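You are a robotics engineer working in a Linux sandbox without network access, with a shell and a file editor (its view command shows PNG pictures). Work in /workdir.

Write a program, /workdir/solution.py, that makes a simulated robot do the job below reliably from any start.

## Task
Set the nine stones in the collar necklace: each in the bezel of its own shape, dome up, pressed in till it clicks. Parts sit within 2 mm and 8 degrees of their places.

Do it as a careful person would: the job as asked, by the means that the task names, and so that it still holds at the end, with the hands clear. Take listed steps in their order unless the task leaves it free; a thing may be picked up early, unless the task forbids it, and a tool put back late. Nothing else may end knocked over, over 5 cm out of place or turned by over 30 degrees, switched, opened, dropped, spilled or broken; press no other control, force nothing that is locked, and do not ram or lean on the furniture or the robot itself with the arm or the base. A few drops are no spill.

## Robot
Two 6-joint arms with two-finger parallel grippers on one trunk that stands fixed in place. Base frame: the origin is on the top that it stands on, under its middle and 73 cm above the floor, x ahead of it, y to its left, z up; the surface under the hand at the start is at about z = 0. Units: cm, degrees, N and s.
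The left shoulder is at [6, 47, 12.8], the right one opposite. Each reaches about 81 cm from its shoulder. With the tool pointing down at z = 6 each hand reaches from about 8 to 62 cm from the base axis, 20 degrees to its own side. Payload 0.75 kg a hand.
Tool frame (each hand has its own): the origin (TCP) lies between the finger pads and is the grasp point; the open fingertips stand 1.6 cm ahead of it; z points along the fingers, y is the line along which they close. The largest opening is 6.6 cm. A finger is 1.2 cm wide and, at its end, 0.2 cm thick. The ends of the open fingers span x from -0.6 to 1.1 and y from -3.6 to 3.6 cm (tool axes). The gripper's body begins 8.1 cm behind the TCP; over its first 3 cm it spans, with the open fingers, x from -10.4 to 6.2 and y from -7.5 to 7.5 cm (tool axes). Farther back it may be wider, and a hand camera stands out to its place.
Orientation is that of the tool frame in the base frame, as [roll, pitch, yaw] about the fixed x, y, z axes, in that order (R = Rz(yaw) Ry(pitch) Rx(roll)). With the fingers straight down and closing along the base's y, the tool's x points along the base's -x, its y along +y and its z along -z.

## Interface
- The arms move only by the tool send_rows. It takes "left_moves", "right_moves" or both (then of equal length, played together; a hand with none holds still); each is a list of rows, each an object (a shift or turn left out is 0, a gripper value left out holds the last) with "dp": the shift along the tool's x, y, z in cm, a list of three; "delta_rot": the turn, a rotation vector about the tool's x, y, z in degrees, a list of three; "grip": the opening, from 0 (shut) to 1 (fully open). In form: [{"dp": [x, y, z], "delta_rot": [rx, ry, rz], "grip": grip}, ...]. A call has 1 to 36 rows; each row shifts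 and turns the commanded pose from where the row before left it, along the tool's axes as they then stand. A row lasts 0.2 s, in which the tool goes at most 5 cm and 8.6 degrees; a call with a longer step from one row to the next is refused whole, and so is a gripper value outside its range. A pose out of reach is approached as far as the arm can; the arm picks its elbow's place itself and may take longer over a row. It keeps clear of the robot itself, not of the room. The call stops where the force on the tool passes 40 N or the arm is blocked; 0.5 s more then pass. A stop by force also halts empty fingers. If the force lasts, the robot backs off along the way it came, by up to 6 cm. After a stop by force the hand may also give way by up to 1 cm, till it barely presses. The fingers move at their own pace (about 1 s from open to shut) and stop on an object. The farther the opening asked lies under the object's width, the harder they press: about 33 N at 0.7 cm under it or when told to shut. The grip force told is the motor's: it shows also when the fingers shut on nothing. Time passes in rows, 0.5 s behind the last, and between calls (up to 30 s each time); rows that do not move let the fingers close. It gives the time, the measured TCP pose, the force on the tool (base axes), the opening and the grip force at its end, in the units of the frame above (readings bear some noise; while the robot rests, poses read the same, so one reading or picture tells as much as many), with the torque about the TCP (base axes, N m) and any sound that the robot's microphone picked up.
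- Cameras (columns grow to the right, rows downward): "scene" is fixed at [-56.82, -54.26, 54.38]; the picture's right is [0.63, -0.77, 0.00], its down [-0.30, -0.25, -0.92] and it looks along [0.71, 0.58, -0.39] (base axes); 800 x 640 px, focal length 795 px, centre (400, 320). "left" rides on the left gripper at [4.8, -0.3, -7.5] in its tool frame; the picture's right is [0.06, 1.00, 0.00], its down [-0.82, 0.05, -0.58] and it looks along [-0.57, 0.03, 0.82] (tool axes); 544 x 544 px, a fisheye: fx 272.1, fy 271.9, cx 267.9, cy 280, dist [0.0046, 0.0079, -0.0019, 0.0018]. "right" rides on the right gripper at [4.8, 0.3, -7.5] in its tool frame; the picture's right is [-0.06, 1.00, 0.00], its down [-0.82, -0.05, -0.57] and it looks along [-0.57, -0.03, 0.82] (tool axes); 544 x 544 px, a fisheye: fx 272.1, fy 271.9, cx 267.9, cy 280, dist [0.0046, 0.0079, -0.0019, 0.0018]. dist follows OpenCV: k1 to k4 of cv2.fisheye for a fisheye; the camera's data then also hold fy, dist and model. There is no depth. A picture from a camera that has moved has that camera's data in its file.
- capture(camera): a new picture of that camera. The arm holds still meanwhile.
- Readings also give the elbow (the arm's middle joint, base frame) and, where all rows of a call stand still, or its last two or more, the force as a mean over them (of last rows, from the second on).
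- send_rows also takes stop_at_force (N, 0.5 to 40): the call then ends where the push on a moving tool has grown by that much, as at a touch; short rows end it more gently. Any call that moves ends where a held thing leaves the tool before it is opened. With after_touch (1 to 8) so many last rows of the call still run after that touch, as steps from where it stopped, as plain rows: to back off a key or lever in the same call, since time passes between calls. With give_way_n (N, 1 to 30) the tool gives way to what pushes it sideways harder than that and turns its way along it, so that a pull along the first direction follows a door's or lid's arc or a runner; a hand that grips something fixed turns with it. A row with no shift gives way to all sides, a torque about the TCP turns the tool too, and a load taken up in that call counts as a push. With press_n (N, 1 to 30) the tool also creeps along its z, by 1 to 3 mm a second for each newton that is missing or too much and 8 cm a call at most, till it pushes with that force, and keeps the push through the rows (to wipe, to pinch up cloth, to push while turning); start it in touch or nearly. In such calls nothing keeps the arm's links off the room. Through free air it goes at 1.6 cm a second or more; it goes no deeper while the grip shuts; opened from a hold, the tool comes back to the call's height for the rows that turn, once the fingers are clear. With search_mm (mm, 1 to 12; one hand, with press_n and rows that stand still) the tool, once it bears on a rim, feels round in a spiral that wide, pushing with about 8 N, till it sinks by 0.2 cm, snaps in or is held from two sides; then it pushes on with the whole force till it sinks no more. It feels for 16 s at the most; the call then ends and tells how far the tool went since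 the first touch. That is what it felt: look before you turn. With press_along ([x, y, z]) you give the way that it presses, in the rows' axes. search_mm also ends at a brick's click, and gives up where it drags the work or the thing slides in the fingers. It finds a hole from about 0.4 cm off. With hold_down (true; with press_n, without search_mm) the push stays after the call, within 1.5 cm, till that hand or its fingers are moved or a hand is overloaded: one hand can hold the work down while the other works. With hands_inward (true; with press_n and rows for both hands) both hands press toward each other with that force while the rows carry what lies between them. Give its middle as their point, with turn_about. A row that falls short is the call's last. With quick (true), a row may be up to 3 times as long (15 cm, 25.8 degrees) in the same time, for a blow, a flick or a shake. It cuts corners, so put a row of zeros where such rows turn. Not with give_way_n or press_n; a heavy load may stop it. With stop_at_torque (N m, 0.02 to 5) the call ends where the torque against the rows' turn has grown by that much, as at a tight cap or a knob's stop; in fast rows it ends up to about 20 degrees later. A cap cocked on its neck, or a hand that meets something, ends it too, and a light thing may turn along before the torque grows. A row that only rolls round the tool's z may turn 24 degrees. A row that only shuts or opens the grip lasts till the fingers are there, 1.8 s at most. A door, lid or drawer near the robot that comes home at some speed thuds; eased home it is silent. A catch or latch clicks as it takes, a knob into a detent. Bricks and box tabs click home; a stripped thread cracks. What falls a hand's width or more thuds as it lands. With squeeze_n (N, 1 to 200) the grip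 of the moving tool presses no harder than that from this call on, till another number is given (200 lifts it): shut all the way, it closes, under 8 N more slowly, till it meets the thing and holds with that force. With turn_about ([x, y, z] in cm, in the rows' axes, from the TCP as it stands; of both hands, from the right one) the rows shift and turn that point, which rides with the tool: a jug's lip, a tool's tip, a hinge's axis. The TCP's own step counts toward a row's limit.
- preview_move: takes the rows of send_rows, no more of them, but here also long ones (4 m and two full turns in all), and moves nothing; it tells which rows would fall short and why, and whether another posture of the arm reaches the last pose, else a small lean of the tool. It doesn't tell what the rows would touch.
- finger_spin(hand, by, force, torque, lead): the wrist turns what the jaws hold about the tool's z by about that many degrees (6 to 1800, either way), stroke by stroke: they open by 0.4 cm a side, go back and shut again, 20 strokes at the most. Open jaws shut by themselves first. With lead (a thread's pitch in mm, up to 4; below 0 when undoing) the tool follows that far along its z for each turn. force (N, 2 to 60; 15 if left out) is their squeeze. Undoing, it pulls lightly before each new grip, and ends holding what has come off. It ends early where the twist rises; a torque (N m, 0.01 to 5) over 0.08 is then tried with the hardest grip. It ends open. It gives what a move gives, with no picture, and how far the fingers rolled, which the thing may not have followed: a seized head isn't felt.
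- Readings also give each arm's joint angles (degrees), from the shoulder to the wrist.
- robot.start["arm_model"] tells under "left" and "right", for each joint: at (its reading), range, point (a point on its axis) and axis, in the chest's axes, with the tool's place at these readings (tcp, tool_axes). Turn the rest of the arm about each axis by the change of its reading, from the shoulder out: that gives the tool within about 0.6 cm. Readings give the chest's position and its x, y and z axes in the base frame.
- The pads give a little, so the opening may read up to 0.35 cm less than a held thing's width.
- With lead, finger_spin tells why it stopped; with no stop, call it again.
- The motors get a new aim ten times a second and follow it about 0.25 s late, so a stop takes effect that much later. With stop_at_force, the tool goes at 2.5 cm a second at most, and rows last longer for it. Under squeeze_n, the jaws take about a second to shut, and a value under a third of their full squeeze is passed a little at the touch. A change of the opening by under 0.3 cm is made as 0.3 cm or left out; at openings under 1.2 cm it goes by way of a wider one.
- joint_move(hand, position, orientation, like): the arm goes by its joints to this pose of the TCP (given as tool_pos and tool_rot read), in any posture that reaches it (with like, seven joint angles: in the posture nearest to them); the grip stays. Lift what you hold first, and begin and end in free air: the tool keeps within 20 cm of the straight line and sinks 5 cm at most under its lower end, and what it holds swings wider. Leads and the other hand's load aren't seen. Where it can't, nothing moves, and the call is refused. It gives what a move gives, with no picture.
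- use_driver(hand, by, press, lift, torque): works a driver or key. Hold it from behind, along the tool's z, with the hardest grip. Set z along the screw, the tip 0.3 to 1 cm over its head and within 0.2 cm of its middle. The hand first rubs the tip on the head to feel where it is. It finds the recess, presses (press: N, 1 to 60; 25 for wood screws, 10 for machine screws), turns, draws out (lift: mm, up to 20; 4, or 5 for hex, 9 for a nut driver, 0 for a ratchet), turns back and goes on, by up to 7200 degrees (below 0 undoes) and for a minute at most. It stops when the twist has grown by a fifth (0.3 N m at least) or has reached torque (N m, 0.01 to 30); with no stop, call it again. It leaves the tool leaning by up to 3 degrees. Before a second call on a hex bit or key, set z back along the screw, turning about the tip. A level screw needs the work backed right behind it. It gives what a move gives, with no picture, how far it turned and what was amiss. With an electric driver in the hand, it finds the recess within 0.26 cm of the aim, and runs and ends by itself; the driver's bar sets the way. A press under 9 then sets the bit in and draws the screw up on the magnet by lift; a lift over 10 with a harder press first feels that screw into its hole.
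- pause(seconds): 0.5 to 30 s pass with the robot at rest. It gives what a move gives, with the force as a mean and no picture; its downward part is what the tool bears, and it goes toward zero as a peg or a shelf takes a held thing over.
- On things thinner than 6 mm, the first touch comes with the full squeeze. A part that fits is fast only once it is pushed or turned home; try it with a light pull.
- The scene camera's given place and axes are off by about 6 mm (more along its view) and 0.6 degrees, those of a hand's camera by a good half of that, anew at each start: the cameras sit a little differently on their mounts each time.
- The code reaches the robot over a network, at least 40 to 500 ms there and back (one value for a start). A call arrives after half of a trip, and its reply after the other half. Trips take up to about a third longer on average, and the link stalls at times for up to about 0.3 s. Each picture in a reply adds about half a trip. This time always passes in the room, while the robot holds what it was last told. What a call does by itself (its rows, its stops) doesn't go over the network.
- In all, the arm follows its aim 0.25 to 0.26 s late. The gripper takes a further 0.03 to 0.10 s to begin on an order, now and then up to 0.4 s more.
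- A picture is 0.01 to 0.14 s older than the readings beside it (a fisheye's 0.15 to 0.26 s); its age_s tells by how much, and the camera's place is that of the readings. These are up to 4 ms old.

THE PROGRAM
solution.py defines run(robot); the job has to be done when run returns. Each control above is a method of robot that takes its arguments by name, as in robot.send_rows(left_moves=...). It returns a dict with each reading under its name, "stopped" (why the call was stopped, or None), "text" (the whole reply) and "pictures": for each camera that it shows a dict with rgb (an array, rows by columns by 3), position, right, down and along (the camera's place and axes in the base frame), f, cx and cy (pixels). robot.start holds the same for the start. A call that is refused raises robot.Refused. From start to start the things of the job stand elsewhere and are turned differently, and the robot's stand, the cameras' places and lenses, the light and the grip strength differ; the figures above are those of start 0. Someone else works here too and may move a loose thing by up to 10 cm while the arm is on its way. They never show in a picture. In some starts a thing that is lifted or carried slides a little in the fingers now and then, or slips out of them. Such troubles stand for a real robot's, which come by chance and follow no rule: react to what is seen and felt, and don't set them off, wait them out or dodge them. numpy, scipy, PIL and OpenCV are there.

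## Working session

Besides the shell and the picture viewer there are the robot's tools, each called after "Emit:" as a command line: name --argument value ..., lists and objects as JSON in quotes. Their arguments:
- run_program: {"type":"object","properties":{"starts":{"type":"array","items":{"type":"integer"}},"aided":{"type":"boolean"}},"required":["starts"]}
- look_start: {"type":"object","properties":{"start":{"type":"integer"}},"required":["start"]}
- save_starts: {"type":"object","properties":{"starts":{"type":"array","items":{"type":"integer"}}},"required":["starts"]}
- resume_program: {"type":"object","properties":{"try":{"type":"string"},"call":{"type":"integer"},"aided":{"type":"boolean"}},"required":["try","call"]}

Start 0 reads:
clock: 0.0
left_tool_pos: [28.76, -0.16, 21.94]
left_tool_rot: [178.8, -0.7, 179.6]
left_wrist_force: [1.7, -0.9, 0.3]
left_ft_torque: [0.04, 0.05, -0.01]
left_width: 6.6
left_gripper_force: 0.0
left_joint angles: [64.2, 45.0, 0.0, 21.2, 0.1, 115.2, 63.7]
left_elbow: [17.1, 24.09, 29.8]
right_tool_pos: [34.74, -44.67, 31.49]
right_tool_rot: [-179.9, -1.0, -180.0]
right_wrist_force: [0.5, -0.3, -0.3]
right_ft_torque: [-0.01, 0.0, 0.02]
right_width: 6.6
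right_gripper_force: 0.2
right_joint angles: [4.6, -10.6, 0.0, 85.0, 0.0, 106.7, 4.6]
right_elbow: [6.32, -47.0, 43.4]
chest position: [-0.01, -0.01, 12.81]
chest axes: [[1.0, 0.0004, 0.0], [-0.0004, 1.0, 0.0], [0.0, 0.0, 1.0]]
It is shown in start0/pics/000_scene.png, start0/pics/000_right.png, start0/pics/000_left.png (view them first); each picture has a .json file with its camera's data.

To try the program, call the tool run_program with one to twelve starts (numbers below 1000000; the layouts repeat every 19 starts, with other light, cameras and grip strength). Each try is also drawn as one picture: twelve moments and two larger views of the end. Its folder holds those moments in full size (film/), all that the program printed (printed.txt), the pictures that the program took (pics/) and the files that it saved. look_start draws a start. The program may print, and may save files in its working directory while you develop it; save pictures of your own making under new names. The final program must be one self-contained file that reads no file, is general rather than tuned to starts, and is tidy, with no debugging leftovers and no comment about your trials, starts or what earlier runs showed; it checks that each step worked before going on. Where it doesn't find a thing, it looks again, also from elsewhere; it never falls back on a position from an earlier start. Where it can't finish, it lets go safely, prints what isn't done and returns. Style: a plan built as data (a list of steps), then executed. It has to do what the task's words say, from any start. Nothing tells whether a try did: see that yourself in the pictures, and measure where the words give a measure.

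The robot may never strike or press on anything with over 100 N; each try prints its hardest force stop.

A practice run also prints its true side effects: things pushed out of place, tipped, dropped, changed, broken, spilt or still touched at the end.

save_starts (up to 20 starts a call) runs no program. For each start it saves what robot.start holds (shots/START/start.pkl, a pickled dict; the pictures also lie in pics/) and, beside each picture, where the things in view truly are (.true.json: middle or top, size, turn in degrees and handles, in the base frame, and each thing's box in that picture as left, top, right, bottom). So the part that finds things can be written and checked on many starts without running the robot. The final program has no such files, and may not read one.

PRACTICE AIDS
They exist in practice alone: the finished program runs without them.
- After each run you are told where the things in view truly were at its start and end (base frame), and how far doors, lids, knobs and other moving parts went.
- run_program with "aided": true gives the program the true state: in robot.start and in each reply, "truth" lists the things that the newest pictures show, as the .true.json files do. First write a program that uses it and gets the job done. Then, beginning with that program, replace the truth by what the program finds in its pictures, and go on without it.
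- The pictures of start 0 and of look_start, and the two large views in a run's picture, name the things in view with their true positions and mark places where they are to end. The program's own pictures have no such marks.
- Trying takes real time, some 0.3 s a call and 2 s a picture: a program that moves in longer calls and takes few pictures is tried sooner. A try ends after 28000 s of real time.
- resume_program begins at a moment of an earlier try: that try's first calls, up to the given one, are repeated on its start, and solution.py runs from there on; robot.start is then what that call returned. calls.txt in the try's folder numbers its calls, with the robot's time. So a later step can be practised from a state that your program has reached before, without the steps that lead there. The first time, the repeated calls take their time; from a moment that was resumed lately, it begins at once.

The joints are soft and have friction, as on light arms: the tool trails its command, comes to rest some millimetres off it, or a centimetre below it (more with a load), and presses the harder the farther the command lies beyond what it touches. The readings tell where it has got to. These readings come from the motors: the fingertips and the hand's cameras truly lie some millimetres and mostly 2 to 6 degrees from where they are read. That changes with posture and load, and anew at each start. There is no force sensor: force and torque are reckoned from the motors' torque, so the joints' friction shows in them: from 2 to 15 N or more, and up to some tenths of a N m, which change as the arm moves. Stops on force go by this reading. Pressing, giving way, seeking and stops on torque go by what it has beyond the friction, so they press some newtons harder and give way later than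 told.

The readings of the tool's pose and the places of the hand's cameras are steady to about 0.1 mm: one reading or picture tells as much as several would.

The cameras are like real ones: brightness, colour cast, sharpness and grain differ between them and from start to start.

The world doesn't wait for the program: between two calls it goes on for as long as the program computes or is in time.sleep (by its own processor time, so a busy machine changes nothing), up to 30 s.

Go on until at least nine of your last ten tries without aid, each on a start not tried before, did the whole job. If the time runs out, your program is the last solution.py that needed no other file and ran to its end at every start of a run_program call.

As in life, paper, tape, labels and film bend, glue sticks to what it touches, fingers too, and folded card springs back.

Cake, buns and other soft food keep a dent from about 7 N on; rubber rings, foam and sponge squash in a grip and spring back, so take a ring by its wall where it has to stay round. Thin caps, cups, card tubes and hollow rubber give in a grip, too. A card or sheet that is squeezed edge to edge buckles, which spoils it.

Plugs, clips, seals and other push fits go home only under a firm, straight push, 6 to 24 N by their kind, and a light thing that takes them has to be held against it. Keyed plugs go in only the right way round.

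```bash
cd /workdir; ls -laR . | head -50; cat start0/pics/*.json; nproc; free -g; python3 -c "import cv2, numpy, scipy; print(cv2.__version__, numpy.__version__, scipy.__version__)"; pip list 2>/dev/null | head -80
```

```text
.:
total 16
drwxr-xr-x  4 agent agent 4096 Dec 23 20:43 .
drwxr-xr-x 22 root  root  4096 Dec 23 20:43 ..
drwxr-xr-x  2 agent agent 4096 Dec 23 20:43 pics
drwxr-xr-x  3 agent agent 4096 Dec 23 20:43 start0

./pics:
total 8
drwxr-xr-x 2 agent agent 4096 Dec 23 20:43 .
drwxr-xr-x 4 agent agent 4096 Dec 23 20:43 ..

./start0:
total 12
drwxr-xr-x 3 agent agent 4096 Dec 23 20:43 .
drwxr-xr-x 4 agent agent 4096 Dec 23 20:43 ..
drwxr-xr-x 2 agent agent 4096 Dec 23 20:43 pics

./start0/pics:
total 1500
drwxr-xr-x 2 agent agent   4096 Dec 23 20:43 .
drwxr-xr-x 3 agent agent   4096 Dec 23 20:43 ..
-rw-r--r-- 1 agent agent    270 Jan  1  1970 000_left.json
-rw-r--r-- 1 agent agent 420875 Jan  1  1970 000_left.png
-rw-r--r-- 1 agent agent    272 Jan  1  1970 000_right.json
-rw-r--r-- 1 agent agent 375275 Jan  1  1970 000_right.png
-rw-r--r-- 1 agent agent    197 Jan  1  1970 000_scene.json
-rw-r--r-- 1 agent agent 713286 Jan  1  1970 000_scene.png
{"position": [24.02, -0.52, 29.47], "right": [-0.0502, 0.9985, 0.023], "down": [0.8237, 0.0283, 0.5663], "along": [0.5649, 0.0473, -0.8239], "f": 272.1, "cx": 267.9, "cy": 280.0, "fy": 271.9, "dist": [0.0046, 0.0079, -0.0019, 0.0018], "model": "fisheye", "age_s": 0.189}{"position": [30.04, -44.4, 39.1], "right": [0.0613, 0.9981, -0.0022], "down": [0.8272, -0.0495, 0.5599], "along": [0.5587, -0.0361, -0.8286], "f": 272.1, "cx": 267.9, "cy": 280.0, "fy": 271.9, "dist": [0.0046, 0.0079, -0.0019, 0.0018], "model": "fisheye", "age_s": 0.218}{"position": [-56.82, -54.26, 54.38], "right": [0.6336, -0.7736, 0.0], "down": [-0.3039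, -0.2489, -0.9196], "along": [0.7115, 0.5827, -0.3928], "f": 795.0, "cx": 400.0, "cy": 320.0, "age_s": 0.081}2
               total        used        free      shared  buff/cache   available
Mem:               3           0           3           0           0           3
Swap:              0           0           0
4.12.0 2.3.5 1.16.1
```

View /workdir/start0/pics/000_scene.png

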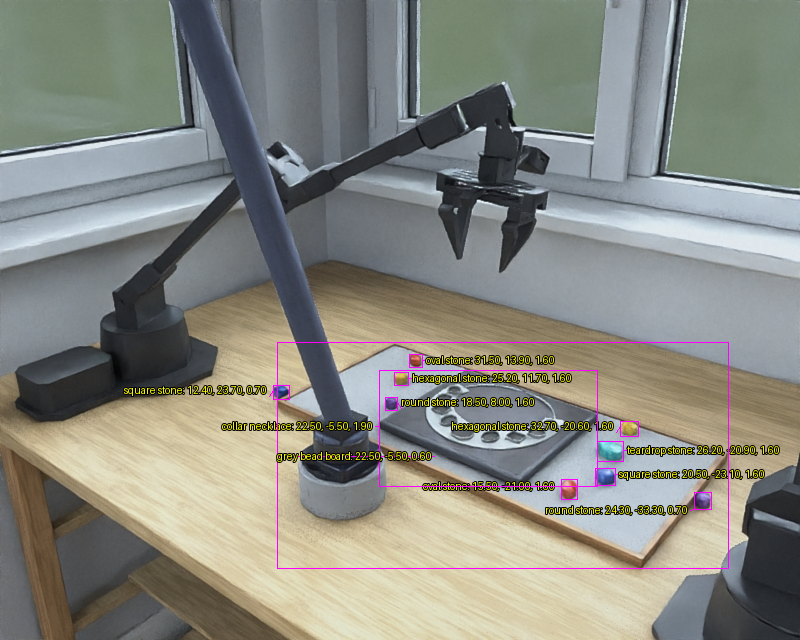

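View /workdir/start0/pics/000_left.png

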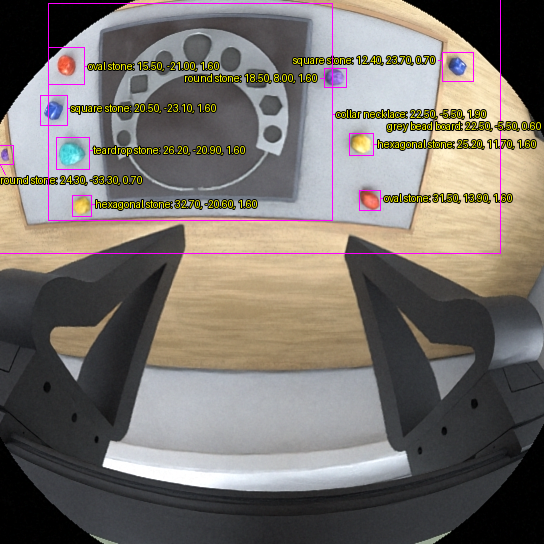

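View /workdir/start0/pics/000_right.png

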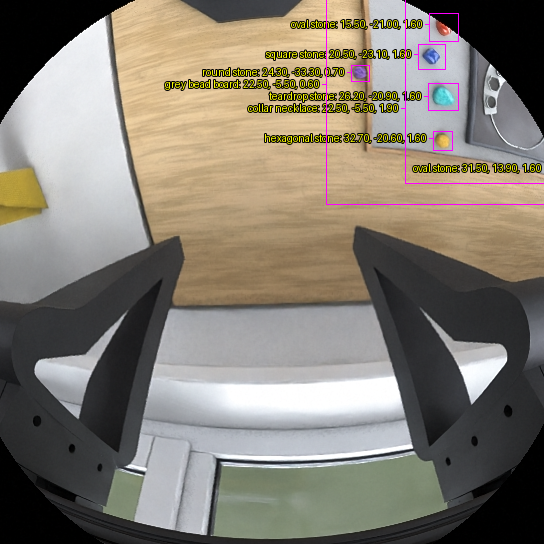

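Emit:
save_starts --starts '[0,1,2,3,4,5,6,7,8,9,10,11,12,13,14,15,16,17,18]'

```text
shots/0: start.pkl, pics/000_scene.true.json, pics/000_right.true.json, pics/000_left.true.json
shots/1: start.pkl, pics/000_scene.true.json, pics/000_right.true.json, pics/000_left.true.json
shots/2: start.pkl, pics/000_scene.true.json, pics/000_right.true.json, pics/000_left.true.json
shots/3: start.pkl, pics/000_scene.true.json, pics/000_right.true.json, pics/000_left.true.json
shots/4: start.pkl, pics/000_scene.true.json, pics/000_right.true.json, pics/000_left.true.json
shots/5: start.pkl, pics/000_scene.true.json, pics/000_right.true.json, pics/000_left.true.json
shots/6: start.pkl, pics/000_scene.true.json, pics/000_right.true.json, pics/000_left.true.json
shots/7: start.pkl, pics/000_scene.true.json, pics/000_right.true.json, pics/000_left.true.json
shots/8: start.pkl, pics/000_scene.true.json, pics/000_right.true.json, pics/000_left.true.json
shots/9: start.pkl, pics/000_scene.true.json, pics/000_right.true.json, pics/000_left.true.json
shots/10: start.pkl, pics/000_scene.true.json, pics/000_right.true.json, pics/000_left.true.json
shots/11: start.pkl, pics/000_scene.true.json, pics/000_right.true.json, pics/000_left.true.json
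shots/12: start.pkl, pics/000_scene.true.json, pics/000_right.true.json, pics/000_left.true.json
shots/13: start.pkl, pics/000_scene.true.json, pics/000_right.true.json, pics/000_left.true.json
shots/14: start.pkl, pics/000_scene.true.json, pics/000_right.true.json, pics/000_left.true.json
shots/15: start.pkl, pics/000_scene.true.json, pics/000_right.true.json, pics/000_left.true.json
shots/16: start.pkl, pics/000_scene.true.json, pics/000_right.true.json, pics/000_left.true.json
shots/17: start.pkl, pics/000_scene.true.json, pics/000_right.true.json, pics/000_left.true.json
shots/18: start.pkl, pics/000_scene.true.json, pics/000_right.true.json, pics/000_left.true.json
```

```bash
cd /workdir; ls -la shots/0 shots/0/pics; cat shots/0/pics/000_scene.true.json; echo; python3 -c "
import pickle, pprint
s=pickle.load(open('shots/0/start.pkl','rb'))
for k,v in s.items():
    if k=='pictures':
        for c,p in v.items():
            print(c,{a:(b if a!='rgb' else b.shape) for a,b in p.items()})
    else: print(k, repr(v))
"
```

```text
shots/0:
total 3252
drwxr-xr-x  3 agent agent    4096 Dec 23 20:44 .
drwxr-xr-x 21 agent agent    4096 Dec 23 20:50 ..
drwxr-xr-x  2 agent agent    4096 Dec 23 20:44 pics
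-rw-r--r--  1 agent agent 3316449 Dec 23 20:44 start.pkl

shots/0/pics:
total 1516
drwxr-xr-x 2 agent agent   4096 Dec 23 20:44 .
drwxr-xr-x 3 agent agent   4096 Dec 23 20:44 ..
-rw-r--r-- 1 agent agent    270 Jan  1  1970 000_left.json
-rw-r--r-- 1 agent agent 424146 Jan  1  1970 000_left.png
-rw-r--r-- 1 agent agent   1783 Jan  1  1970 000_left.true.json
-rw-r--r-- 1 agent agent    272 Jan  1  1970 000_right.json
-rw-r--r-- 1 agent agent 376567 Jan  1  1970 000_right.png
-rw-r--r-- 1 agent agent   1710 Jan  1  1970 000_right.true.json
-rw-r--r-- 1 agent agent    197 Jan  1  1970 000_scene.json
-rw-r--r-- 1 agent agent 715315 Jan  1  1970 000_scene.png
-rw-r--r-- 1 agent agent   1804 Jan  1  1970 000_scene.true.json
{"time_s": 0.0, "things": [{"name": "teardrop stone", "centre": [26.2, -20.9, 1.6], "size": [2.6, 3.3, 1.4], "yaw": -12.0, "tilt": 0, "foot_top_z": [0.9, 2.3], "box": [597, 441, 623, 461]}, {"name": "oval stone", "centre": [31.5, 13.9, 1.6], "size": [1.8, 2.5, 1.4], "yaw": 145.0, "tilt": 0, "foot_top_z": [0.9, 2.3], "box": [409, 354, 422, 367]}, {"name": "oval stone", "centre": [15.5, -21.0, 1.6], "size": [1.8, 2.5, 1.4], "yaw": -70.0, "tilt": 0, "foot_top_z": [0.9, 2.3], "box": [561, 479, 577, 499]}, {"name": "square stone", "centre": [20.5, -23.1, 1.6], "size": [1.8, 1.8, 1.4], "yaw": 143.0, "tilt": 0, "foot_top_z": [0.9, 2.3], "box": [595, 468, 615, 485]}, {"name": "square stone", "centre": [12.4, 23.7, 0.7], "size": [1.8, 1.8, 1.4], "yaw": 160.0, "tilt": 0, "foot_top_z": [0.0, 1.4], "box": [273, 385, 289, 399]}, {"name": "hexagonal stone", "centre": [25.2, 11.7, 1.6], "size": [2.2, 1.9, 1.4], "yaw": -117.0, "tilt": 0, "foot_top_z": [0.9, 2.3], "box": [394, 372, 408, 385]}, {"name": "hexagonal stone", "centre": [32.7, -20.6, 1.6], "size": [2.2, 1.9, 1.4],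 "yaw": 161.0, "tilt": 0, "foot_top_z": [0.9, 2.3], "box": [620, 421, 638, 436]}, {"name": "round stone", "centre": [18.5, 8.0, 1.6], "size": [1.7, 1.7, 1.4], "yaw": 160.0, "tilt": 0, "foot_top_z": [0.9, 2.3], "box": [385, 397, 397, 410]}, {"name": "round stone", "centre": [24.3, -33.3, 0.7], "size": [1.7, 1.7, 1.4], "yaw": -64.0, "tilt": 0, "foot_top_z": [0.0, 1.4], "box": [694, 492, 711, 509]}, {"name": "collar necklace", "centre": [22.5, -5.5, 1.9], "size": [21.6, 20.0, 2.1], "yaw": -90.0, "tilt": 0, "foot_top_z": [0.9, 3.0], "box": [379, 370, 597, 486]}, {"name": "grey bead board", "centre": [22.5, -5.5, 0.6], "size": [54.0, 26.0, 1.2], "yaw": -90.0, "tilt": 0, "foot_top_z": [0.0, 1.2], "box": [277, 342, 728, 568]}]}
stopped None
text 'clock: 0.0\nleft_tool_pos: [28.76, -0.16, 21.94]\nleft_tool_rot: [178.8, -0.7, 179.6]\nleft_wrist_force: [1.7, -0.9, 0.3]\nleft_ft_torque: [0.04, 0.05, -0.01]\nleft_width: 6.6\nleft_gripper_force: 0.0\nleft_joint angles: [64.2, 45.0, 0.0, 21.2, 0.1, 115.2, 63.7]\nleft_elbow: [17.1, 24.09, 29.8]\nright_tool_pos: [34.74, -44.67, 31.49]\nright_tool_rot: [-179.9, -1.0, -180.0]\nright_wrist_force: [0.5, -0.3, -0.3]\nright_ft_torque: [-0.01, 0.0, 0.02]\nright_width: 6.6\nright_gripper_force: 0.2\nright_joint angles: [4.6, -10.6, 0.0, 85.0, 0.0, 106.7, 4.6]\nright_elbow: [6.32, -47.0, 43.4]\nchest position: [-0.01, -0.01, 12.81]\nchest axes: [[1.0, 0.0004, 0.0], [-0.0004, 1.0, 0.0], [0.0, 0.0, 1.0]]'
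clock 0.0
left_tool_pos [28.76, -0.16, 21.94]
left_tool_rot [178.8, -0.7, 179.6]
left_wrist_force [1.7, -0.9, 0.3]
left_ft_torque [0.04, 0.05, -0.01]
left_width 6.6
left_gripper_force 0.0
left_joint angles [64.2, 45.0, 0.0, 21.2, 0.1, 115.2, 63.7]
left_elbow [17.1, 24.09, 29.8]
right_tool_pos [34.74, -44.67, 31.49]
right_tool_rot [-179.9, -1.0, -180.0]
right_wrist_force [0.5, -0.3, -0.3]
right_ft_torque [-0.01, 0.0, 0.02]
right_width 6.6
right_gripper_force 0.2
right_joint angles [4.6, -10.6, 0.0, 85.0, 0.0, 106.7, 4.6]
right_elbow [6.32, -47.0, 43.4]
chest position [-0.01, -0.01, 12.81]
chest axes [[1.0, 0.0004, 0.0], [-0.0004, 1.0, 0.0], [0.0, 0.0, 1.0]]
scene {'position': array([-56.82, -54.26,  54.38]), 'right': array([ 0.6336, -0.7736,  0.    ]), 'down': array([-0.3039, -0.2489, -0.9196]), 'along': array([ 0.7115,  0.5827, -0.3928]), 'f': 795.0, 'cx': 400.0, 'cy': 320.0, 'age_s': 0.081, 'rgb': (640, 800, 3)}
right {'position': array([ 30.04, -44.4 ,  39.1 ]), 'right': array([ 0.0613,  0.9981, -0.0022]), 'down': array([ 0.8272, -0.0495,  0.5599]), 'along': array([ 0.5587, -0.0361, -0.8286]), 'f': 272.1, 'cx': 267.9, 'cy': 280.0, 'fy': 271.9, 'dist': array([ 0.0046,  0.0079, -0.0019,  0.0018]), 'model': 'fisheye', 'age_s': 0.218, 'rgb': (544, 544, 3)}
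left {'position': array([24.02, -0.52, 29.47]), 'right': array([-0.0502,  0.9985,  0.023 ]), 'down': array([0.8237, 0.0283, 0.5663]), 'along': array([ 0.5649,  0.0473, -0.8239]), 'f': 272.1, 'cx': 267.9, 'cy': 280.0, 'fy': 271.9, 'dist': array([ 0.0046,  0.0079, -0.0019,  0.0018]), 'model': 'fisheye', 'age_s': 0.189, 'rgb': (544, 544, 3)}
arm_model {'left': {'at': [64.21, 45.0, 0.0, 21.19, 0.11, 115.23, 63.74], 'range': [[-175.0, 175.0], [-104.0, 70.0], [0.0, 0.0], [2.0, 178.0], [-175.0, 175.0], [-105.0, 126.0], [-175.0, 175.0]], 'point': [[6.0, 47.0, -4.8], [6.0, 47.0, 0.0], [6.0, 47.0, 0.0], [17.06, 24.11, 17.0], [25.02, 7.63, 25.08], [29.01, -0.6, 29.11], [28.88, -0.38, 18.64]], 'axis': [[0.0, 0.0, -1.0], [0.9004, 0.4351, 0.0], [0.0, 0.0, 0.0], [0.9004, 0.4351, 0.0], [-0.3981, 0.8238, -0.4037], [0.9007, 0.4344, -0.0018], [0.0124, -0.0216, 0.9997]], 'slides': [False, False, False, False, False, False, False], 'tcp': [28.77, -0.17, 9.15], 'tool_axes': [[-0.9999, 0.0081, 0.0118], [0.0083, 0.9997, 0.0215], [-0.0116, 0.0216, -0.9997]]}, 'right': {'at': [4.6, -10.64, 0.0, 85.01, -0.03, 106.73, 4.57], 'range': [[-175.0, 175.0], [-104.0, 70.0], [0.0, 0.0], [2.0, 178.0], [-175.0, 175.0], [-105.0, 126.0], [-175.0, 175.0]], 'point': [[6.0, -47.0, -4.8], [6.0, -47.0, 0.0], [6.0, -47.0, 0.0], [6.31, -46.97, 30.59], [25.51, -45.43, 35.98], [35.11, -44.66, 38.67], [34.91, -44.68, 28.2]], 'axis': [[0.0, 0.0, 1.0], [-0.0802, 0.9968, 0.0], [0.0, 0.0, 0.0], [-0.0802, 0.9968, 0.0], [0.9599, 0.0773, 0.2695], [-0.0801, 0.9968, -0.0005], [-0.0191, -0.002, -0.9998]], 'slides': [False, False, False, False, False, False, False], 'tcp': [34.74, -44.7, 18.7], 'tool_axes': [[-0.9998, 0.0003, 0.0183], [0.0003, 1.0, -0.002], [-0.0183, -0.002, -0.9998]]}}
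```

```bash
cd /workdir; cat > summ.py <<'E'
import pickle, json, numpy as np, cv2
ims=[];sc=[]
for i in range(19):
    s=pickle.load(open(f'shots/{i}/start.pkl','rb'))
    print('==',i,s['left_tool_pos'],s['left_tool_rot'],s['right_tool_pos'],s['right_tool_rot'], s['arm_model']['left']['point'][0], s['pictures']['scene']['position'] if 'pictures' in s else '')
    T={}
    for c in ['scene','left','right']:
        for t in json.load(open(f'shots/{i}/pics/000_{c}.true.json'))['things']:
            T[(t['name'],tuple(t['centre']))]=t
    for t in T.values(): print('   ',t['name'],t['centre'],t['size'],t['yaw'],t['tilt'],t['foot_top_z'])
E
python3 summ.py
```

```text
== 0 [28.76, -0.16, 21.94] [178.8, -0.7, 179.6] [34.74, -44.67, 31.49] [-179.9, -1.0, -180.0] [6.0, 47.0, -4.8] [-56.82 -54.26  54.38]
    teardrop stone [26.2, -20.9, 1.6] [2.6, 3.3, 1.4] -12.0 0 [0.9, 2.3]
    oval stone [31.5, 13.9, 1.6] [1.8, 2.5, 1.4] 145.0 0 [0.9, 2.3]
    oval stone [15.5, -21.0, 1.6] [1.8, 2.5, 1.4] -70.0 0 [0.9, 2.3]
    square stone [20.5, -23.1, 1.6] [1.8, 1.8, 1.4] 143.0 0 [0.9, 2.3]
    square stone [12.4, 23.7, 0.7] [1.8, 1.8, 1.4] 160.0 0 [0.0, 1.4]
    hexagonal stone [25.2, 11.7, 1.6] [2.2, 1.9, 1.4] -117.0 0 [0.9, 2.3]
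    hexagonal stone [32.7, -20.6, 1.6] [2.2, 1.9, 1.4] 161.0 0 [0.9, 2.3]
    round stone [18.5, 8.0, 1.6] [1.7, 1.7, 1.4] 160.0 0 [0.9, 2.3]
    round stone [24.3, -33.3, 0.7] [1.7, 1.7, 1.4] -64.0 0 [0.0, 1.4]
    collar necklace [22.5, -5.5, 1.9] [21.6, 20.0, 2.1] -90.0 0 [0.9, 3.0]
    grey bead board [22.5, -5.5, 0.6] [54.0, 26.0, 1.2] -90.0 0 [0.0, 1.2]
== 1 [28.79, -0.28, 21.93] [178.8, -0.6, 179.6] [34.17, -36.55, 25.33] [-179.6, -1.0, -179.9] [6.0, 47.0, -4.8] [ 11.4  -81.37  48.86]
    teardrop stone [32.6, -22.0, 1.6] [2.6, 3.3, 1.4] -73.0 0 [0.9, 2.3]
    oval stone [25.1, 10.7, 1.6] [1.8, 2.5, 1.4] 148.0 0 [0.9, 2.3]
    oval stone [18.4, -20.0, 1.6] [1.8, 2.5, 1.4] -17.0 0 [0.9, 2.3]
    square stone [27.1, -26.9, 1.6] [1.8, 1.8, 1.4] -30.0 0 [0.9, 2.3]
    square stone [17.7, 25.5, 0.7] [1.8, 1.8, 1.4] -137.0 0 [0.0, 1.4]
    hexagonal stone [33.3, 11.7, 1.6] [2.2, 1.9, 1.4] -4.0 0 [0.9, 2.3]
    hexagonal stone [22.9, -19.1, 1.6] [2.2, 1.9, 1.4] 16.0 0 [0.9, 2.3]
    round stone [16.8, 9.0, 1.6] [1.7, 1.7, 1.4] -34.0 0 [0.9, 2.3]
    round stone [19.3, -29.5, 1.6] [1.7, 1.7, 1.4] 80.0 0 [0.9, 2.3]
    collar necklace [22.5, -5.5, 1.9] [21.6, 20.0, 2.1] -90.0 0 [0.9, 3.0]
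    grey bead board [22.5, -5.5, 0.6] [54.0, 26.0, 1.2] -90.0 0 [0.0, 1.2]
== 2 [34.09, 8.84, 22.04] [178.9, -0.9, 179.6] [30.79, -17.31, 28.92] [-179.2, -0.6, -179.8] [6.0, 47.0, -4.8] [-14.05 -60.98  44.18]
    teardrop stone [22.5, -17.0, 1.6] [2.6, 3.3, 1.4] -55.0 0 [0.9, 2.3]
    oval stone [31.1, 24.6, 1.6] [1.8, 2.5, 1.4] -63.0 0 [0.9, 2.3]
    oval stone [16.8, -14.0, 1.6] [1.8, 2.5, 1.4] 174.0 0 [0.9, 2.3]
    square stone [31.5, -12.9, 1.6] [1.8, 1.8, 1.4] -113.0 0 [0.9, 2.3]
    square stone [18.6, 34.3, 0.7] [1.8, 1.8, 1.4] 47.0 0 [0.0, 1.4]
    hexagonal stone [25.5, 26.0, 1.6] [2.2, 1.9, 1.4] -80.0 0 [0.9, 2.3]
    hexagonal stone [21.1, -12.0, 1.6] [2.2, 1.9, 1.4] 24.0 0 [0.9, 2.3]
    round stone [26.5, 22.3, 1.6] [1.7, 1.7, 1.4] 176.0 0 [0.9, 2.3]
    round stone [15.0, -17.5, 1.6] [1.7, 1.7, 1.4] -90.0 0 [0.9, 2.3]
    collar necklace [22.5, 4.5, 1.9] [21.6, 20.0, 2.1] -90.0 0 [0.9, 3.0]
    grey bead board [22.5, 4.5, 0.6] [54.0, 26.0, 1.2] -90.0 0 [0.0, 1.2]
== 3 [39.63, 46.87, 27.7] [179.9, -1.1, -180.0] [31.03, -46.54, 28.49] [-179.9, -0.9, 179.9] [6.0, 47.0, -4.8] [  7.79 -92.33  50.84]
    teardrop stone [26.9, -19.5, 1.6] [2.6, 3.3, 1.4] 10.0 0 [0.9, 2.3]
    oval stone [33.0, 8.9, 1.6] [1.8, 2.5, 1.4] 138.0 0 [0.9, 2.3]
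    oval stone [15.2, -22.2, 1.6] [1.8, 2.5, 1.4] -87.0 0 [0.9, 2.3]
    square stone [20.3, -21.3, 1.6] [1.8, 1.8, 1.4] -76.0 0 [0.9, 2.3]
    square stone [11.7, 26.7, 0.7] [1.8, 1.8, 1.4] -109.0 0 [0.0, 1.4]
    hexagonal stone [28.5, 8.6, 1.6] [2.2, 1.9, 1.4] -116.0 0 [0.9, 2.3]
    hexagonal stone [30.8, -27.1, 1.6] [2.2, 1.9, 1.4] -40.0 0 [0.9, 2.3]
    round stone [31.3, -20.5, 1.6] [1.7, 1.7, 1.4] 127.0 0 [0.9, 2.3]
    round stone [15.0, -27.5, 1.6] [1.7, 1.7, 1.4] -90.0 0 [0.9, 2.3]
== 4 [34.37, 7.71, 22.06] [179.0, -0.8, 179.6] [30.71, -17.54, 28.6] [-179.2, -0.7, -179.6] [6.0, 47.0, -4.8] [ 47.28 -61.86  50.77]
    teardrop stone [24.2, -9.7, 1.6] [2.6, 3.3, 1.4] -21.0 0 [0.9, 2.3]
    oval stone [23.3, 23.9, 1.6] [1.8, 2.5, 1.4] 163.0 0 [0.9, 2.3]
    oval stone [30.7, -11.2, 1.6] [1.8, 2.5, 1.4] 163.0 0 [0.9, 2.3]
    square stone [33.5, -17.0, 1.6] [1.8, 1.8, 1.4] -127.0 0 [0.9, 2.3]
    square stone [3.8, 26.5, 0.7] [1.8, 1.8, 1.4] 134.0 0 [0.0, 1.4]
    hexagonal stone [29.0, 25.5, 1.6] [2.2, 1.9, 1.4] -179.0 0 [0.9, 2.3]
    hexagonal stone [27.3, -16.6, 1.6] [2.2, 1.9, 1.4] 66.0 0 [0.9, 2.3]
    round stone [14.7, 20.5, 1.6] [1.7, 1.7, 1.4] 28.0 0 [0.9, 2.3]
    round stone [15.0, -17.5, 1.6] [1.7, 1.7, 1.4] -90.0 0 [0.9, 2.3]
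    collar necklace [22.5, 4.5, 1.9] [21.6, 20.0, 2.1] -90.0 0 [0.9, 3.0]
    grey bead board [22.5, 4.5, 0.6] [54.0, 26.0, 1.2] -90.0 0 [0.0, 1.2]
== 5 [39.54, 46.84, 25.29] [179.9, -1.1, -179.9] [34.63, -48.75, 25.94] [-180.0, -1.0, -179.9] [6.0, 47.0, -4.8] [ 52.03 -91.25  33.6 ]
    teardrop stone [22.5, -27.0, 1.6] [2.6, 3.3, 1.4] -55.0 0 [0.9, 2.3]
    oval stone [20.3, 12.0, 1.6] [1.8, 2.5, 1.4] -29.0 0 [0.9, 2.3]
    oval stone [15.5, -21.0, 1.6] [1.8, 2.5, 1.4] -70.0 0 [0.9, 2.3]
    square stone [32.6, -22.5, 1.6] [1.8, 1.8, 1.4] -118.0 0 [0.9, 2.3]
    square stone [16.2, 25.5, 0.7] [1.8, 1.8, 1.4] -73.0 0 [0.0, 1.4]
    hexagonal stone [24.6, 11.6, 1.6] [2.2, 1.9, 1.4] 36.0 0 [0.9, 2.3]
    hexagonal stone [20.3, -19.6, 1.6] [2.2, 1.9, 1.4] -143.0 0 [0.9, 2.3]
    round stone [33.9, 12.8, 1.6] [1.7, 1.7, 1.4] -114.0 0 [0.9, 2.3]
    round stone [15.0, -27.5, 1.6] [1.7, 1.7, 1.4] -90.0 0 [0.9, 2.3]
== 6 [34.9, 4.82, 22.0] [179.0, -0.7, 179.6] [29.74, -19.08, 25.97] [-179.2, -0.8, -179.6] [6.0, 47.0, -4.8] [-19.03 -62.6   38.26]
    teardrop stone [22.5, -17.0, 1.6] [2.6, 3.3, 1.4] -55.0 0 [0.9, 2.3]
    oval stone [32.6, 23.0, 1.6] [1.8, 2.5, 1.4] 33.0 0 [0.9, 2.3]
    oval stone [29.1, -9.7, 1.6] [1.8, 2.5, 1.4] -177.0 0 [0.9, 2.3]
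    square stone [22.3, -9.7, 1.6] [1.8, 1.8, 1.4] -114.0 0 [0.9, 2.3]
    square stone [15.6, 29.6, 1.6] [1.8, 1.8, 1.4] -1.0 0 [0.9, 2.3]
    hexagonal stone [15.3, 20.8, 1.6] [2.2, 1.9, 1.4] 24.0 0 [0.9, 2.3]
    hexagonal stone [27.4, -16.6, 1.6] [2.2, 1.9, 1.4] -149.0 0 [0.9, 2.3]
    round stone [23.1, 19.3, 1.6] [1.7, 1.7, 1.4] 12.0 0 [0.9, 2.3]
    round stone [13.8, -15.3, 1.6] [1.7, 1.7, 1.4] -166.0 0 [0.9, 2.3]
    collar necklace [22.5, 4.5, 1.9] [21.6, 20.0, 2.1] -90.0 0 [0.9, 3.0]
    grey bead board [22.5, 4.5, 0.6] [54.0, 26.0, 1.2] -90.0 0 [0.0, 1.2]
== 7 [28.69, 1.03, 21.95] [178.8, -0.6, 179.5] [29.53, -29.71, 31.49] [-179.4, -0.8, -179.8] [6.0, 47.0, -4.8] [-23.33 -66.19  47.88]
    teardrop stone [18.5, -16.6, 1.6] [2.6, 3.3, 1.4] 2.0 0 [0.9, 2.3]
    oval stone [32.5, 13.6, 1.6] [1.8, 2.5, 1.4] -135.0 0 [0.9, 2.3]
    oval stone [14.4, -18.6, 1.6] [1.8, 2.5, 1.4] -4.0 0 [0.9, 2.3]
    square stone [33.6, -14.4, 1.6] [1.8, 1.8, 1.4] -45.0 0 [0.9, 2.3]
    square stone [16.2, 29.7, 0.7] [1.8, 1.8, 1.4] -8.0 0 [0.0, 1.4]
    hexagonal stone [20.9, 19.6, 1.6] [2.2, 1.9, 1.4] 172.0 0 [0.9, 2.3]
    hexagonal stone [28.5, -20.3, 1.6] [2.2, 1.9, 1.4] -93.0 0 [0.9, 2.3]
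    round stone [27.7, 16.9, 1.6] [1.7, 1.7, 1.4] -85.0 0 [0.9, 2.3]
    round stone [15.0, -22.5, 1.6] [1.7, 1.7, 1.4] -90.0 0 [0.9, 2.3]
    collar necklace [22.5, -0.5, 1.9] [21.6, 20.0, 2.1] -90.0 0 [0.9, 3.0]
    grey bead board [22.5, -0.5, 0.6] [54.0, 26.0, 1.2] -90.0 0 [0.0, 1.2]
== 8 [29.81, 19.15, 28.78] [179.1, -0.7, 179.8] [33.33, -11.24, 26.05] [-179.1, -0.8, -179.5] [6.0, 47.0, -4.8] [-11.5  -62.01  36.29]
    teardrop stone [22.5, -12.0, 1.6] [2.6, 3.3, 1.4] -55.0 0 [0.9, 2.3]
    oval stone [20.9, 30.8, 1.6] [1.8, 2.5, 1.4] 38.0 0 [0.9, 2.3]
    oval stone [17.4, -4.4, 1.6] [1.8, 2.5, 1.4] -178.0 0 [0.9, 2.3]
    square stone [27.9, -10.3, 1.6] [1.8, 1.8, 1.4] -65.0 0 [0.9, 2.3]
    square stone [13.4, 34.1, 1.6] [1.8, 1.8, 1.4] -137.0 0 [0.9, 2.3]
    hexagonal stone [26.6, 24.5, 1.6] [2.2, 1.9, 1.4] 174.0 0 [0.9, 2.3]
    hexagonal stone [28.1, -5.1, 1.6] [2.2, 1.9, 1.4] -23.0 0 [0.9, 2.3]
    round stone [31.5, 24.0, 1.6] [1.7, 1.7, 1.4] 13.0 0 [0.9, 2.3]
    round stone [15.0, -12.5, 1.6] [1.7, 1.7, 1.4] -90.0 0 [0.9, 2.3]
    collar necklace [22.5, 9.5, 1.9] [21.6, 20.0, 2.1] -90.0 0 [0.9, 3.0]
    grey bead board [22.5, 9.5, 0.6] [54.0, 26.0, 1.2] -90.0 0 [0.0, 1.2]
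== 9 [39.45, 47.14, 20.23] [180.0, -1.0, 180.0] [36.13, -42.72, 31.64] [-179.8, -1.1, -179.9] [6.0, 47.0, -4.8] [ 12.96 -89.18  48.37]
    teardrop stone [19.8, -24.4, 1.6] [2.6, 3.3, 1.4] 41.0 0 [0.9, 2.3]
    oval stone [20.8, 15.8, 1.6] [1.8, 2.5, 1.4] 105.0 0 [0.9, 2.3]
    oval stone [14.2, -20.3, 1.6] [1.8, 2.5, 1.4] 67.0 0 [0.9, 2.3]
    square stone [21.0, -19.6, 1.6] [1.8, 1.8, 1.4] -159.0 0 [0.9, 2.3]
    square stone [11.8, 19.2, 1.6] [1.8, 1.8, 1.4] -145.0 0 [0.9, 2.3]
    hexagonal stone [24.9, 11.9, 1.6] [2.2, 1.9, 1.4] -178.0 0 [0.9, 2.3]
    hexagonal stone [30.0, -21.0, 1.6] [2.2, 1.9, 1.4] -54.0 0 [0.9, 2.3]
    round stone [30.4, 14.7, 1.6] [1.7, 1.7, 1.4] -4.0 0 [0.9, 2.3]
    round stone [15.0, -27.5, 1.6] [1.7, 1.7, 1.4] -90.0 0 [0.9, 2.3]
== 10 [28.81, 0.29, 21.96] [178.8, -0.7, 179.6] [27.64, -40.15, 30.93] [-179.7, -0.9, -179.9] [6.0, 47.0, -4.8] [-46.39 -66.41  49.21]
    teardrop stone [24.5, -21.8, 1.6] [2.6, 3.3, 1.4] -141.0 0 [0.9, 2.3]
    oval stone [16.3, 17.5, 1.6] [1.8, 2.5, 1.4] 41.0 0 [0.9, 2.3]
    oval stone [15.0, -21.2, 1.6] [1.8, 2.5, 1.4] 99.0 0 [0.9, 2.3]
    square stone [22.1, -15.6, 1.6] [1.8, 1.8, 1.4] 16.0 0 [0.9, 2.3]
    square stone [8.1, 27.0, 0.7] [1.8, 1.8, 1.4] -176.0 0 [0.0, 1.4]
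    hexagonal stone [25.5, 21.0, 1.6] [2.2, 1.9, 1.4] -80.0 0 [0.9, 2.3]
    hexagonal stone [32.1, -22.5, 1.6] [2.2, 1.9, 1.4] 106.0 0 [0.9, 2.3]
    round stone [31.2, 20.4, 1.6] [1.7, 1.7, 1.4] -150.0 0 [0.9, 2.3]
    round stone [19.0, -23.0, 1.6] [1.7, 1.7, 1.4] 120.0 0 [0.9, 2.3]
    collar necklace [22.5, -0.5, 1.9] [21.6, 20.0, 2.1] -90.0 0 [0.9, 3.0]
    grey bead board [22.5, -0.5, 0.6] [54.0, 26.0, 1.2] -90.0 0 [0.0, 1.2]
== 11 [34.6, 6.64, 21.99] [178.9, -0.8, 179.6] [29.45, -19.49, 28.77] [-179.1, -0.6, -179.8] [6.0, 47.0, -4.8] [ 25.74 -67.79  42.94]
    teardrop stone [22.5, -14.0, 1.6] [2.6, 3.3, 1.4] -76.0 0 [0.9, 2.3]
    oval stone [16.0, 24.0, 1.6] [1.8, 2.5, 1.4] -77.0 0 [0.9, 2.3]
    oval stone [14.0, -12.9, 1.6] [1.8, 2.5, 1.4] 170.0 0 [0.9, 2.3]
    square stone [29.0, -13.0, 1.6] [1.8, 1.8, 1.4] -106.0 0 [0.9, 2.3]
    square stone [20.2, 27.0, 1.6] [1.8, 1.8, 1.4] 109.0 0 [0.9, 2.3]
    hexagonal stone [25.5, 26.0, 1.6] [2.2, 1.9, 1.4] -80.0 0 [0.9, 2.3]
    hexagonal stone [33.1, -10.6, 1.6] [2.2, 1.9, 1.4] 149.0 0 [0.9, 2.3]
    round stone [20.6, 22.1, 1.6] [1.7, 1.7, 1.4] 22.0 0 [0.9, 2.3]
    round stone [15.0, -17.5, 1.6] [1.7, 1.7, 1.4] -90.0 0 [0.9, 2.3]
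    collar necklace [22.5, 4.5, 1.9] [21.6, 20.0, 2.1] -90.0 0 [0.9, 3.0]
    grey bead board [22.5, 4.5, 0.6] [54.0, 26.0, 1.2] -90.0 0 [0.0, 1.2]
== 12 [39.57, 47.19, 26.03] [-179.9, -1.2, -179.9] [34.19, -48.64, 26.76] [-179.9, -1.0, -179.9] [6.0, 47.0, -4.8] [ 31.27 -96.74  38.08]
    teardrop stone [22.5, -27.0, 1.6] [2.6, 3.3, 1.4] -55.0 0 [0.9, 2.3]
    oval stone [16.7, 14.5, 1.6] [1.8, 2.5, 1.4] 135.0 0 [0.9, 2.3]
    oval stone [18.6, -19.9, 1.6] [1.8, 2.5, 1.4] 50.0 0 [0.9, 2.3]
    square stone [32.9, -25.5, 1.6] [1.8, 1.8, 1.4] 179.0 0 [0.9, 2.3]
    square stone [10.2, 25.0, 0.7] [1.8, 1.8, 1.4] 42.0 0 [0.0, 1.4]
    hexagonal stone [33.6, 14.2, 1.6] [2.2, 1.9, 1.4] 67.0 0 [0.9, 2.3]
    hexagonal stone [14.4, -19.6, 1.6] [2.2, 1.9, 1.4] 97.0 0 [0.9, 2.3]
    round stone [26.5, 14.2, 1.6] [1.7, 1.7, 1.4] -133.0 0 [0.9, 2.3]
    round stone [17.8, -28.5, 1.6] [1.7, 1.7, 1.4] -45.0 0 [0.9, 2.3]
== 13 [39.61, 47.05, 27.34] [179.9, -1.1, -179.7] [38.38, -41.38, 27.97] [-179.7, -1.0, 179.5] [6.0, 47.0, -4.8] [ 31.29 -84.55  53.7 ]
    teardrop stone [20.3, -27.1, 1.6] [2.6, 3.3, 1.4] -163.0 0 [0.9, 2.3]
    oval stone [30.0, 13.8, 1.6] [1.8, 2.5, 1.4] -50.0 0 [0.9, 2.3]
    oval stone [19.9, -19.4, 1.6] [1.8, 2.5, 1.4] 41.0 0 [0.9, 2.3]
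    square stone [33.6, -19.9, 1.6] [1.8, 1.8, 1.4] 176.0 0 [0.9, 2.3]
    square stone [14.4, 24.8, 0.7] [1.8, 1.8, 1.4] -124.0 0 [0.0, 1.4]
    hexagonal stone [21.4, 14.1, 1.6] [2.2, 1.9, 1.4] -37.0 0 [0.9, 2.3]
    hexagonal stone [29.2, -22.8, 1.6] [2.2, 1.9, 1.4] 30.0 0 [0.9, 2.3]
    round stone [25.5, 7.9, 1.6] [1.7, 1.7, 1.4] -40.0 0 [0.9, 2.3]
    round stone [15.0, -27.5, 1.6] [1.7, 1.7, 1.4] -90.0 0 [0.9, 2.3]
== 14 [39.46, 46.91, 20.18] [179.9, -1.2, -179.9] [28.85, -30.33, 30.79] [-179.4, -0.9, -179.9] [6.0, 47.0, -4.8] [  40.41 -112.24   44.29]
    teardrop stone [32.0, -21.5, 1.6] [2.6, 3.3, 1.4] 139.0 0 [0.9, 2.3]
    oval stone [21.0, 10.2, 1.6] [1.8, 2.5, 1.4] 155.0 0 [0.9, 2.3]
    oval stone [24.4, -25.2, 1.6] [1.8, 2.5, 1.4] -97.0 0 [0.9, 2.3]
    square stone [23.0, -19.3, 1.6] [1.8, 1.8, 1.4] 152.0 0 [0.9, 2.3]
    square stone [11.6, 19.6, 1.6] [1.8, 1.8, 1.4] -45.0 0 [0.9, 2.3]
    hexagonal stone [15.0, 11.4, 1.6] [2.2, 1.9, 1.4] -149.0 0 [0.9, 2.3]
    hexagonal stone [15.5, -21.6, 1.6] [2.2, 1.9, 1.4] -137.0 0 [0.9, 2.3]
    round stone [33.9, 15.9, 1.6] [1.7, 1.7, 1.4] -63.0 0 [0.9, 2.3]
    round stone [15.0, -27.5, 1.6] [1.7, 1.7, 1.4] -90.0 0 [0.9, 2.3]
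    collar necklace [22.5, -5.5, 1.9] [21.6, 20.0, 2.1] -90.0 0 [0.9, 3.0]
    grey bead board [22.5, -5.5, 0.6] [54.0, 26.0, 1.2] -90.0 0 [0.0, 1.2]
== 15 [39.41, 46.85, 20.17] [179.9, -1.2, 179.9] [32.74, -34.52, 31.35] [-179.5, -1.0, -179.9] [6.0, 47.0, -4.8] [  53.89 -112.4    44.73]
    teardrop stone [19.3, -26.9, 1.6] [2.6, 3.3, 1.4] 175.0 0 [0.9, 2.3]
    oval stone [33.3, 12.3, 1.6] [1.8, 2.5, 1.4] 75.0 0 [0.9, 2.3]
    oval stone [32.1, -24.0, 1.6] [1.8, 2.5, 1.4] 94.0 0 [0.9, 2.3]
    square stone [22.5, -21.6, 1.6] [1.8, 1.8, 1.4] -173.0 0 [0.9, 2.3]
    square stone [6.3, 15.3, 0.7] [1.8, 1.8, 1.4] 52.0 0 [0.0, 1.4]
    hexagonal stone [16.1, 12.3, 1.6] [2.2, 1.9, 1.4] -17.0 0 [0.9, 2.3]
    hexagonal stone [27.2, -26.1, 1.6] [2.2, 1.9, 1.4] 171.0 0 [0.9, 2.3]
    round stone [30.9, 16.0, 1.6] [1.7, 1.7, 1.4] -147.0 0 [0.9, 2.3]
    round stone [30.5, -30.7, 1.6] [1.7, 1.7, 1.4] 98.0 0 [0.9, 2.3]
    collar necklace [22.5, -5.5, 1.9] [21.6, 20.0, 2.1] -90.0 0 [0.9, 3.0]
    grey bead board [22.5, -5.5, 0.6] [54.0, 26.0, 1.2] -90.0 0 [0.0, 1.2]
== 16 [34.39, 8.06, 24.76] [178.9, -0.8, 179.7] [32.7, -26.0, 27.04] [-179.3, -1.0, -179.7] [6.0, 47.0, -4.8] [-42.87  59.46  35.1 ]
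    teardrop stone [22.5, -17.0, 1.6] [2.6, 3.3, 1.4] -55.0 0 [0.9, 2.3]
    oval stone [31.0, 25.1, 1.6] [1.8, 2.5, 1.4] -17.0 0 [0.9, 2.3]
    oval stone [15.5, -11.0, 1.6] [1.8, 2.5, 1.4] -70.0 0 [0.9, 2.3]
    square stone [31.7, -12.9, 1.6] [1.8, 1.8, 1.4] 60.0 0 [0.9, 2.3]
    square stone [11.8, 26.3, 1.6] [1.8, 1.8, 1.4] 176.0 0 [0.9, 2.3]
    hexagonal stone [22.5, 25.6, 1.6] [2.2, 1.9, 1.4] -172.0 0 [0.9, 2.3]
    hexagonal stone [26.5, -11.0, 1.6] [2.2, 1.9, 1.4] -50.0 0 [0.9, 2.3]
    round stone [26.8, 22.4, 1.6] [1.7, 1.7, 1.4] 176.0 0 [0.9, 2.3]
    round stone [29.4, -20.5, 1.6] [1.7, 1.7, 1.4] -162.0 0 [0.9, 2.3]
    collar necklace [22.5, 4.5, 1.9] [21.6, 20.0, 2.1] -90.0 0 [0.9, 3.0]
    grey bead board [22.5, 4.5, 0.6] [54.0, 26.0, 1.2] -90.0 0 [0.0, 1.2]
== 17 [30.87, 17.3, 26.88] [179.3, -0.8, 179.8] [33.89, -9.31, 22.04] [-179.0, -0.8, -179.5] [6.0, 47.0, -4.8] [-23.62 -51.94  47.05]
    teardrop stone [29.9, -9.4, 1.6] [2.6, 3.3, 1.4] -149.0 0 [0.9, 2.3]
    oval stone [15.0, 27.0, 1.6] [1.8, 2.5, 1.4] -50.0 0 [0.9, 2.3]
    oval stone [19.5, -6.7, 1.6] [1.8, 2.5, 1.4] 177.0 0 [0.9, 2.3]
    square stone [15.8, -5.3, 1.6] [1.8, 1.8, 1.4] -110.0 0 [0.9, 2.3]
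    square stone [17.2, 34.5, 1.6] [1.8, 1.8, 1.4] 170.0 0 [0.9, 2.3]
    hexagonal stone [28.0, 30.1, 1.6] [2.2, 1.9, 1.4] 110.0 0 [0.9, 2.3]
    hexagonal stone [24.9, -4.9, 1.6] [2.2, 1.9, 1.4] -10.0 0 [0.9, 2.3]
    round stone [27.6, 23.3, 1.6] [1.7, 1.7, 1.4] -116.0 0 [0.9, 2.3]
    round stone [15.0, -12.5, 1.6] [1.7, 1.7, 1.4] -90.0 0 [0.9, 2.3]
    collar necklace [22.5, 9.5, 1.9] [21.6, 20.0, 2.1] -90.0 0 [0.9, 3.0]
    grey bead board [22.5, 9.5, 0.6] [54.0, 26.0, 1.2] -90.0 0 [0.0, 1.2]
== 18 [33.84, 10.04, 26.09] [179.0, -0.8, 179.6] [34.19, -24.04, 25.74] [-179.3, -0.9, -179.9] [6.0, 47.0, -4.8] [-32.58 -53.96  45.57]
    teardrop stone [26.6, -16.5, 1.6] [2.6, 3.3, 1.4] -63.0 0 [0.9, 2.3]
    oval stone [22.1, 18.0, 1.6] [1.8, 2.5, 1.4] -164.0 0 [0.9, 2.3]
    oval stone [19.5, -10.2, 1.6] [1.8, 2.5, 1.4] -155.0 0 [0.9, 2.3]
    square stone [24.6, -11.5, 1.6] [1.8, 1.8, 1.4] -169.0 0 [0.9, 2.3]
    square stone [20.3, 25.4, 1.6] [1.8, 1.8, 1.4] -41.0 0 [0.9, 2.3]
    hexagonal stone [15.8, 22.5, 1.6] [2.2, 1.9, 1.4] -17.0 0 [0.9, 2.3]
    hexagonal stone [30.3, -10.9, 1.6] [2.2, 1.9, 1.4] 20.0 0 [0.9, 2.3]
    round stone [28.0, 24.6, 1.6] [1.7, 1.7, 1.4] -125.0 0 [0.9, 2.3]
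    round stone [13.8, -8.9, 1.6] [1.7, 1.7, 1.4] 156.0 0 [0.9, 2.3]
    collar necklace [22.5, 4.5, 1.9] [21.6, 20.0, 2.1] -90.0 0 [0.9, 3.0]
    grey bead board [22.5, 4.5, 0.6] [54.0, 26.0, 1.2] -90.0 0 [0.0, 1.2]
```

```bash
cd /workdir; mkdir -p v; cat > mont.py <<'E'
import cv2, numpy as np, sys
def mont(files, cols, scale=1.0, out='v/m.png'):
    ims=[cv2.resize(cv2.imread(f),None,fx=scale,fy=scale,interpolation=cv2.INTER_AREA if scale<1 else cv2.INTER_CUBIC) for f in files]
    while len(ims)%cols: ims.append(np.zeros_like(ims[0]))
    cv2.imwrite(out,np.vstack([np.hstack(ims[i:i+cols]) for i in range(0,len(ims),cols)]))
if __name__=='__main__':
    mont(sys.argv[4:],int(sys.argv[2]),float(sys.argv[3]),sys.argv[1])
E
python3 mont.py v/sc1.png 3 0.75 shots/{1,2,3,4,5,6,7,8,9}/pics/000_scene.png
python3 mont.py v/sc2.png 3 0.75 shots/{10,11,12,13,14,15,16,17,18}/pics/000_scene.png
python3 mont.py v/l1.png 3 1 shots/{0,1,2,4,6,7,8,10,11}/pics/000_left.png
python3 -c "
import cv2
im=cv2.imread('shots/0/pics/000_left.png')[0:230,20:400]
cv2.imwrite('v/z.png',cv2.resize(im,None,fx=4,fy=4,interpolation=cv2.INTER_CUBIC))"
```

```text
(no output)
```

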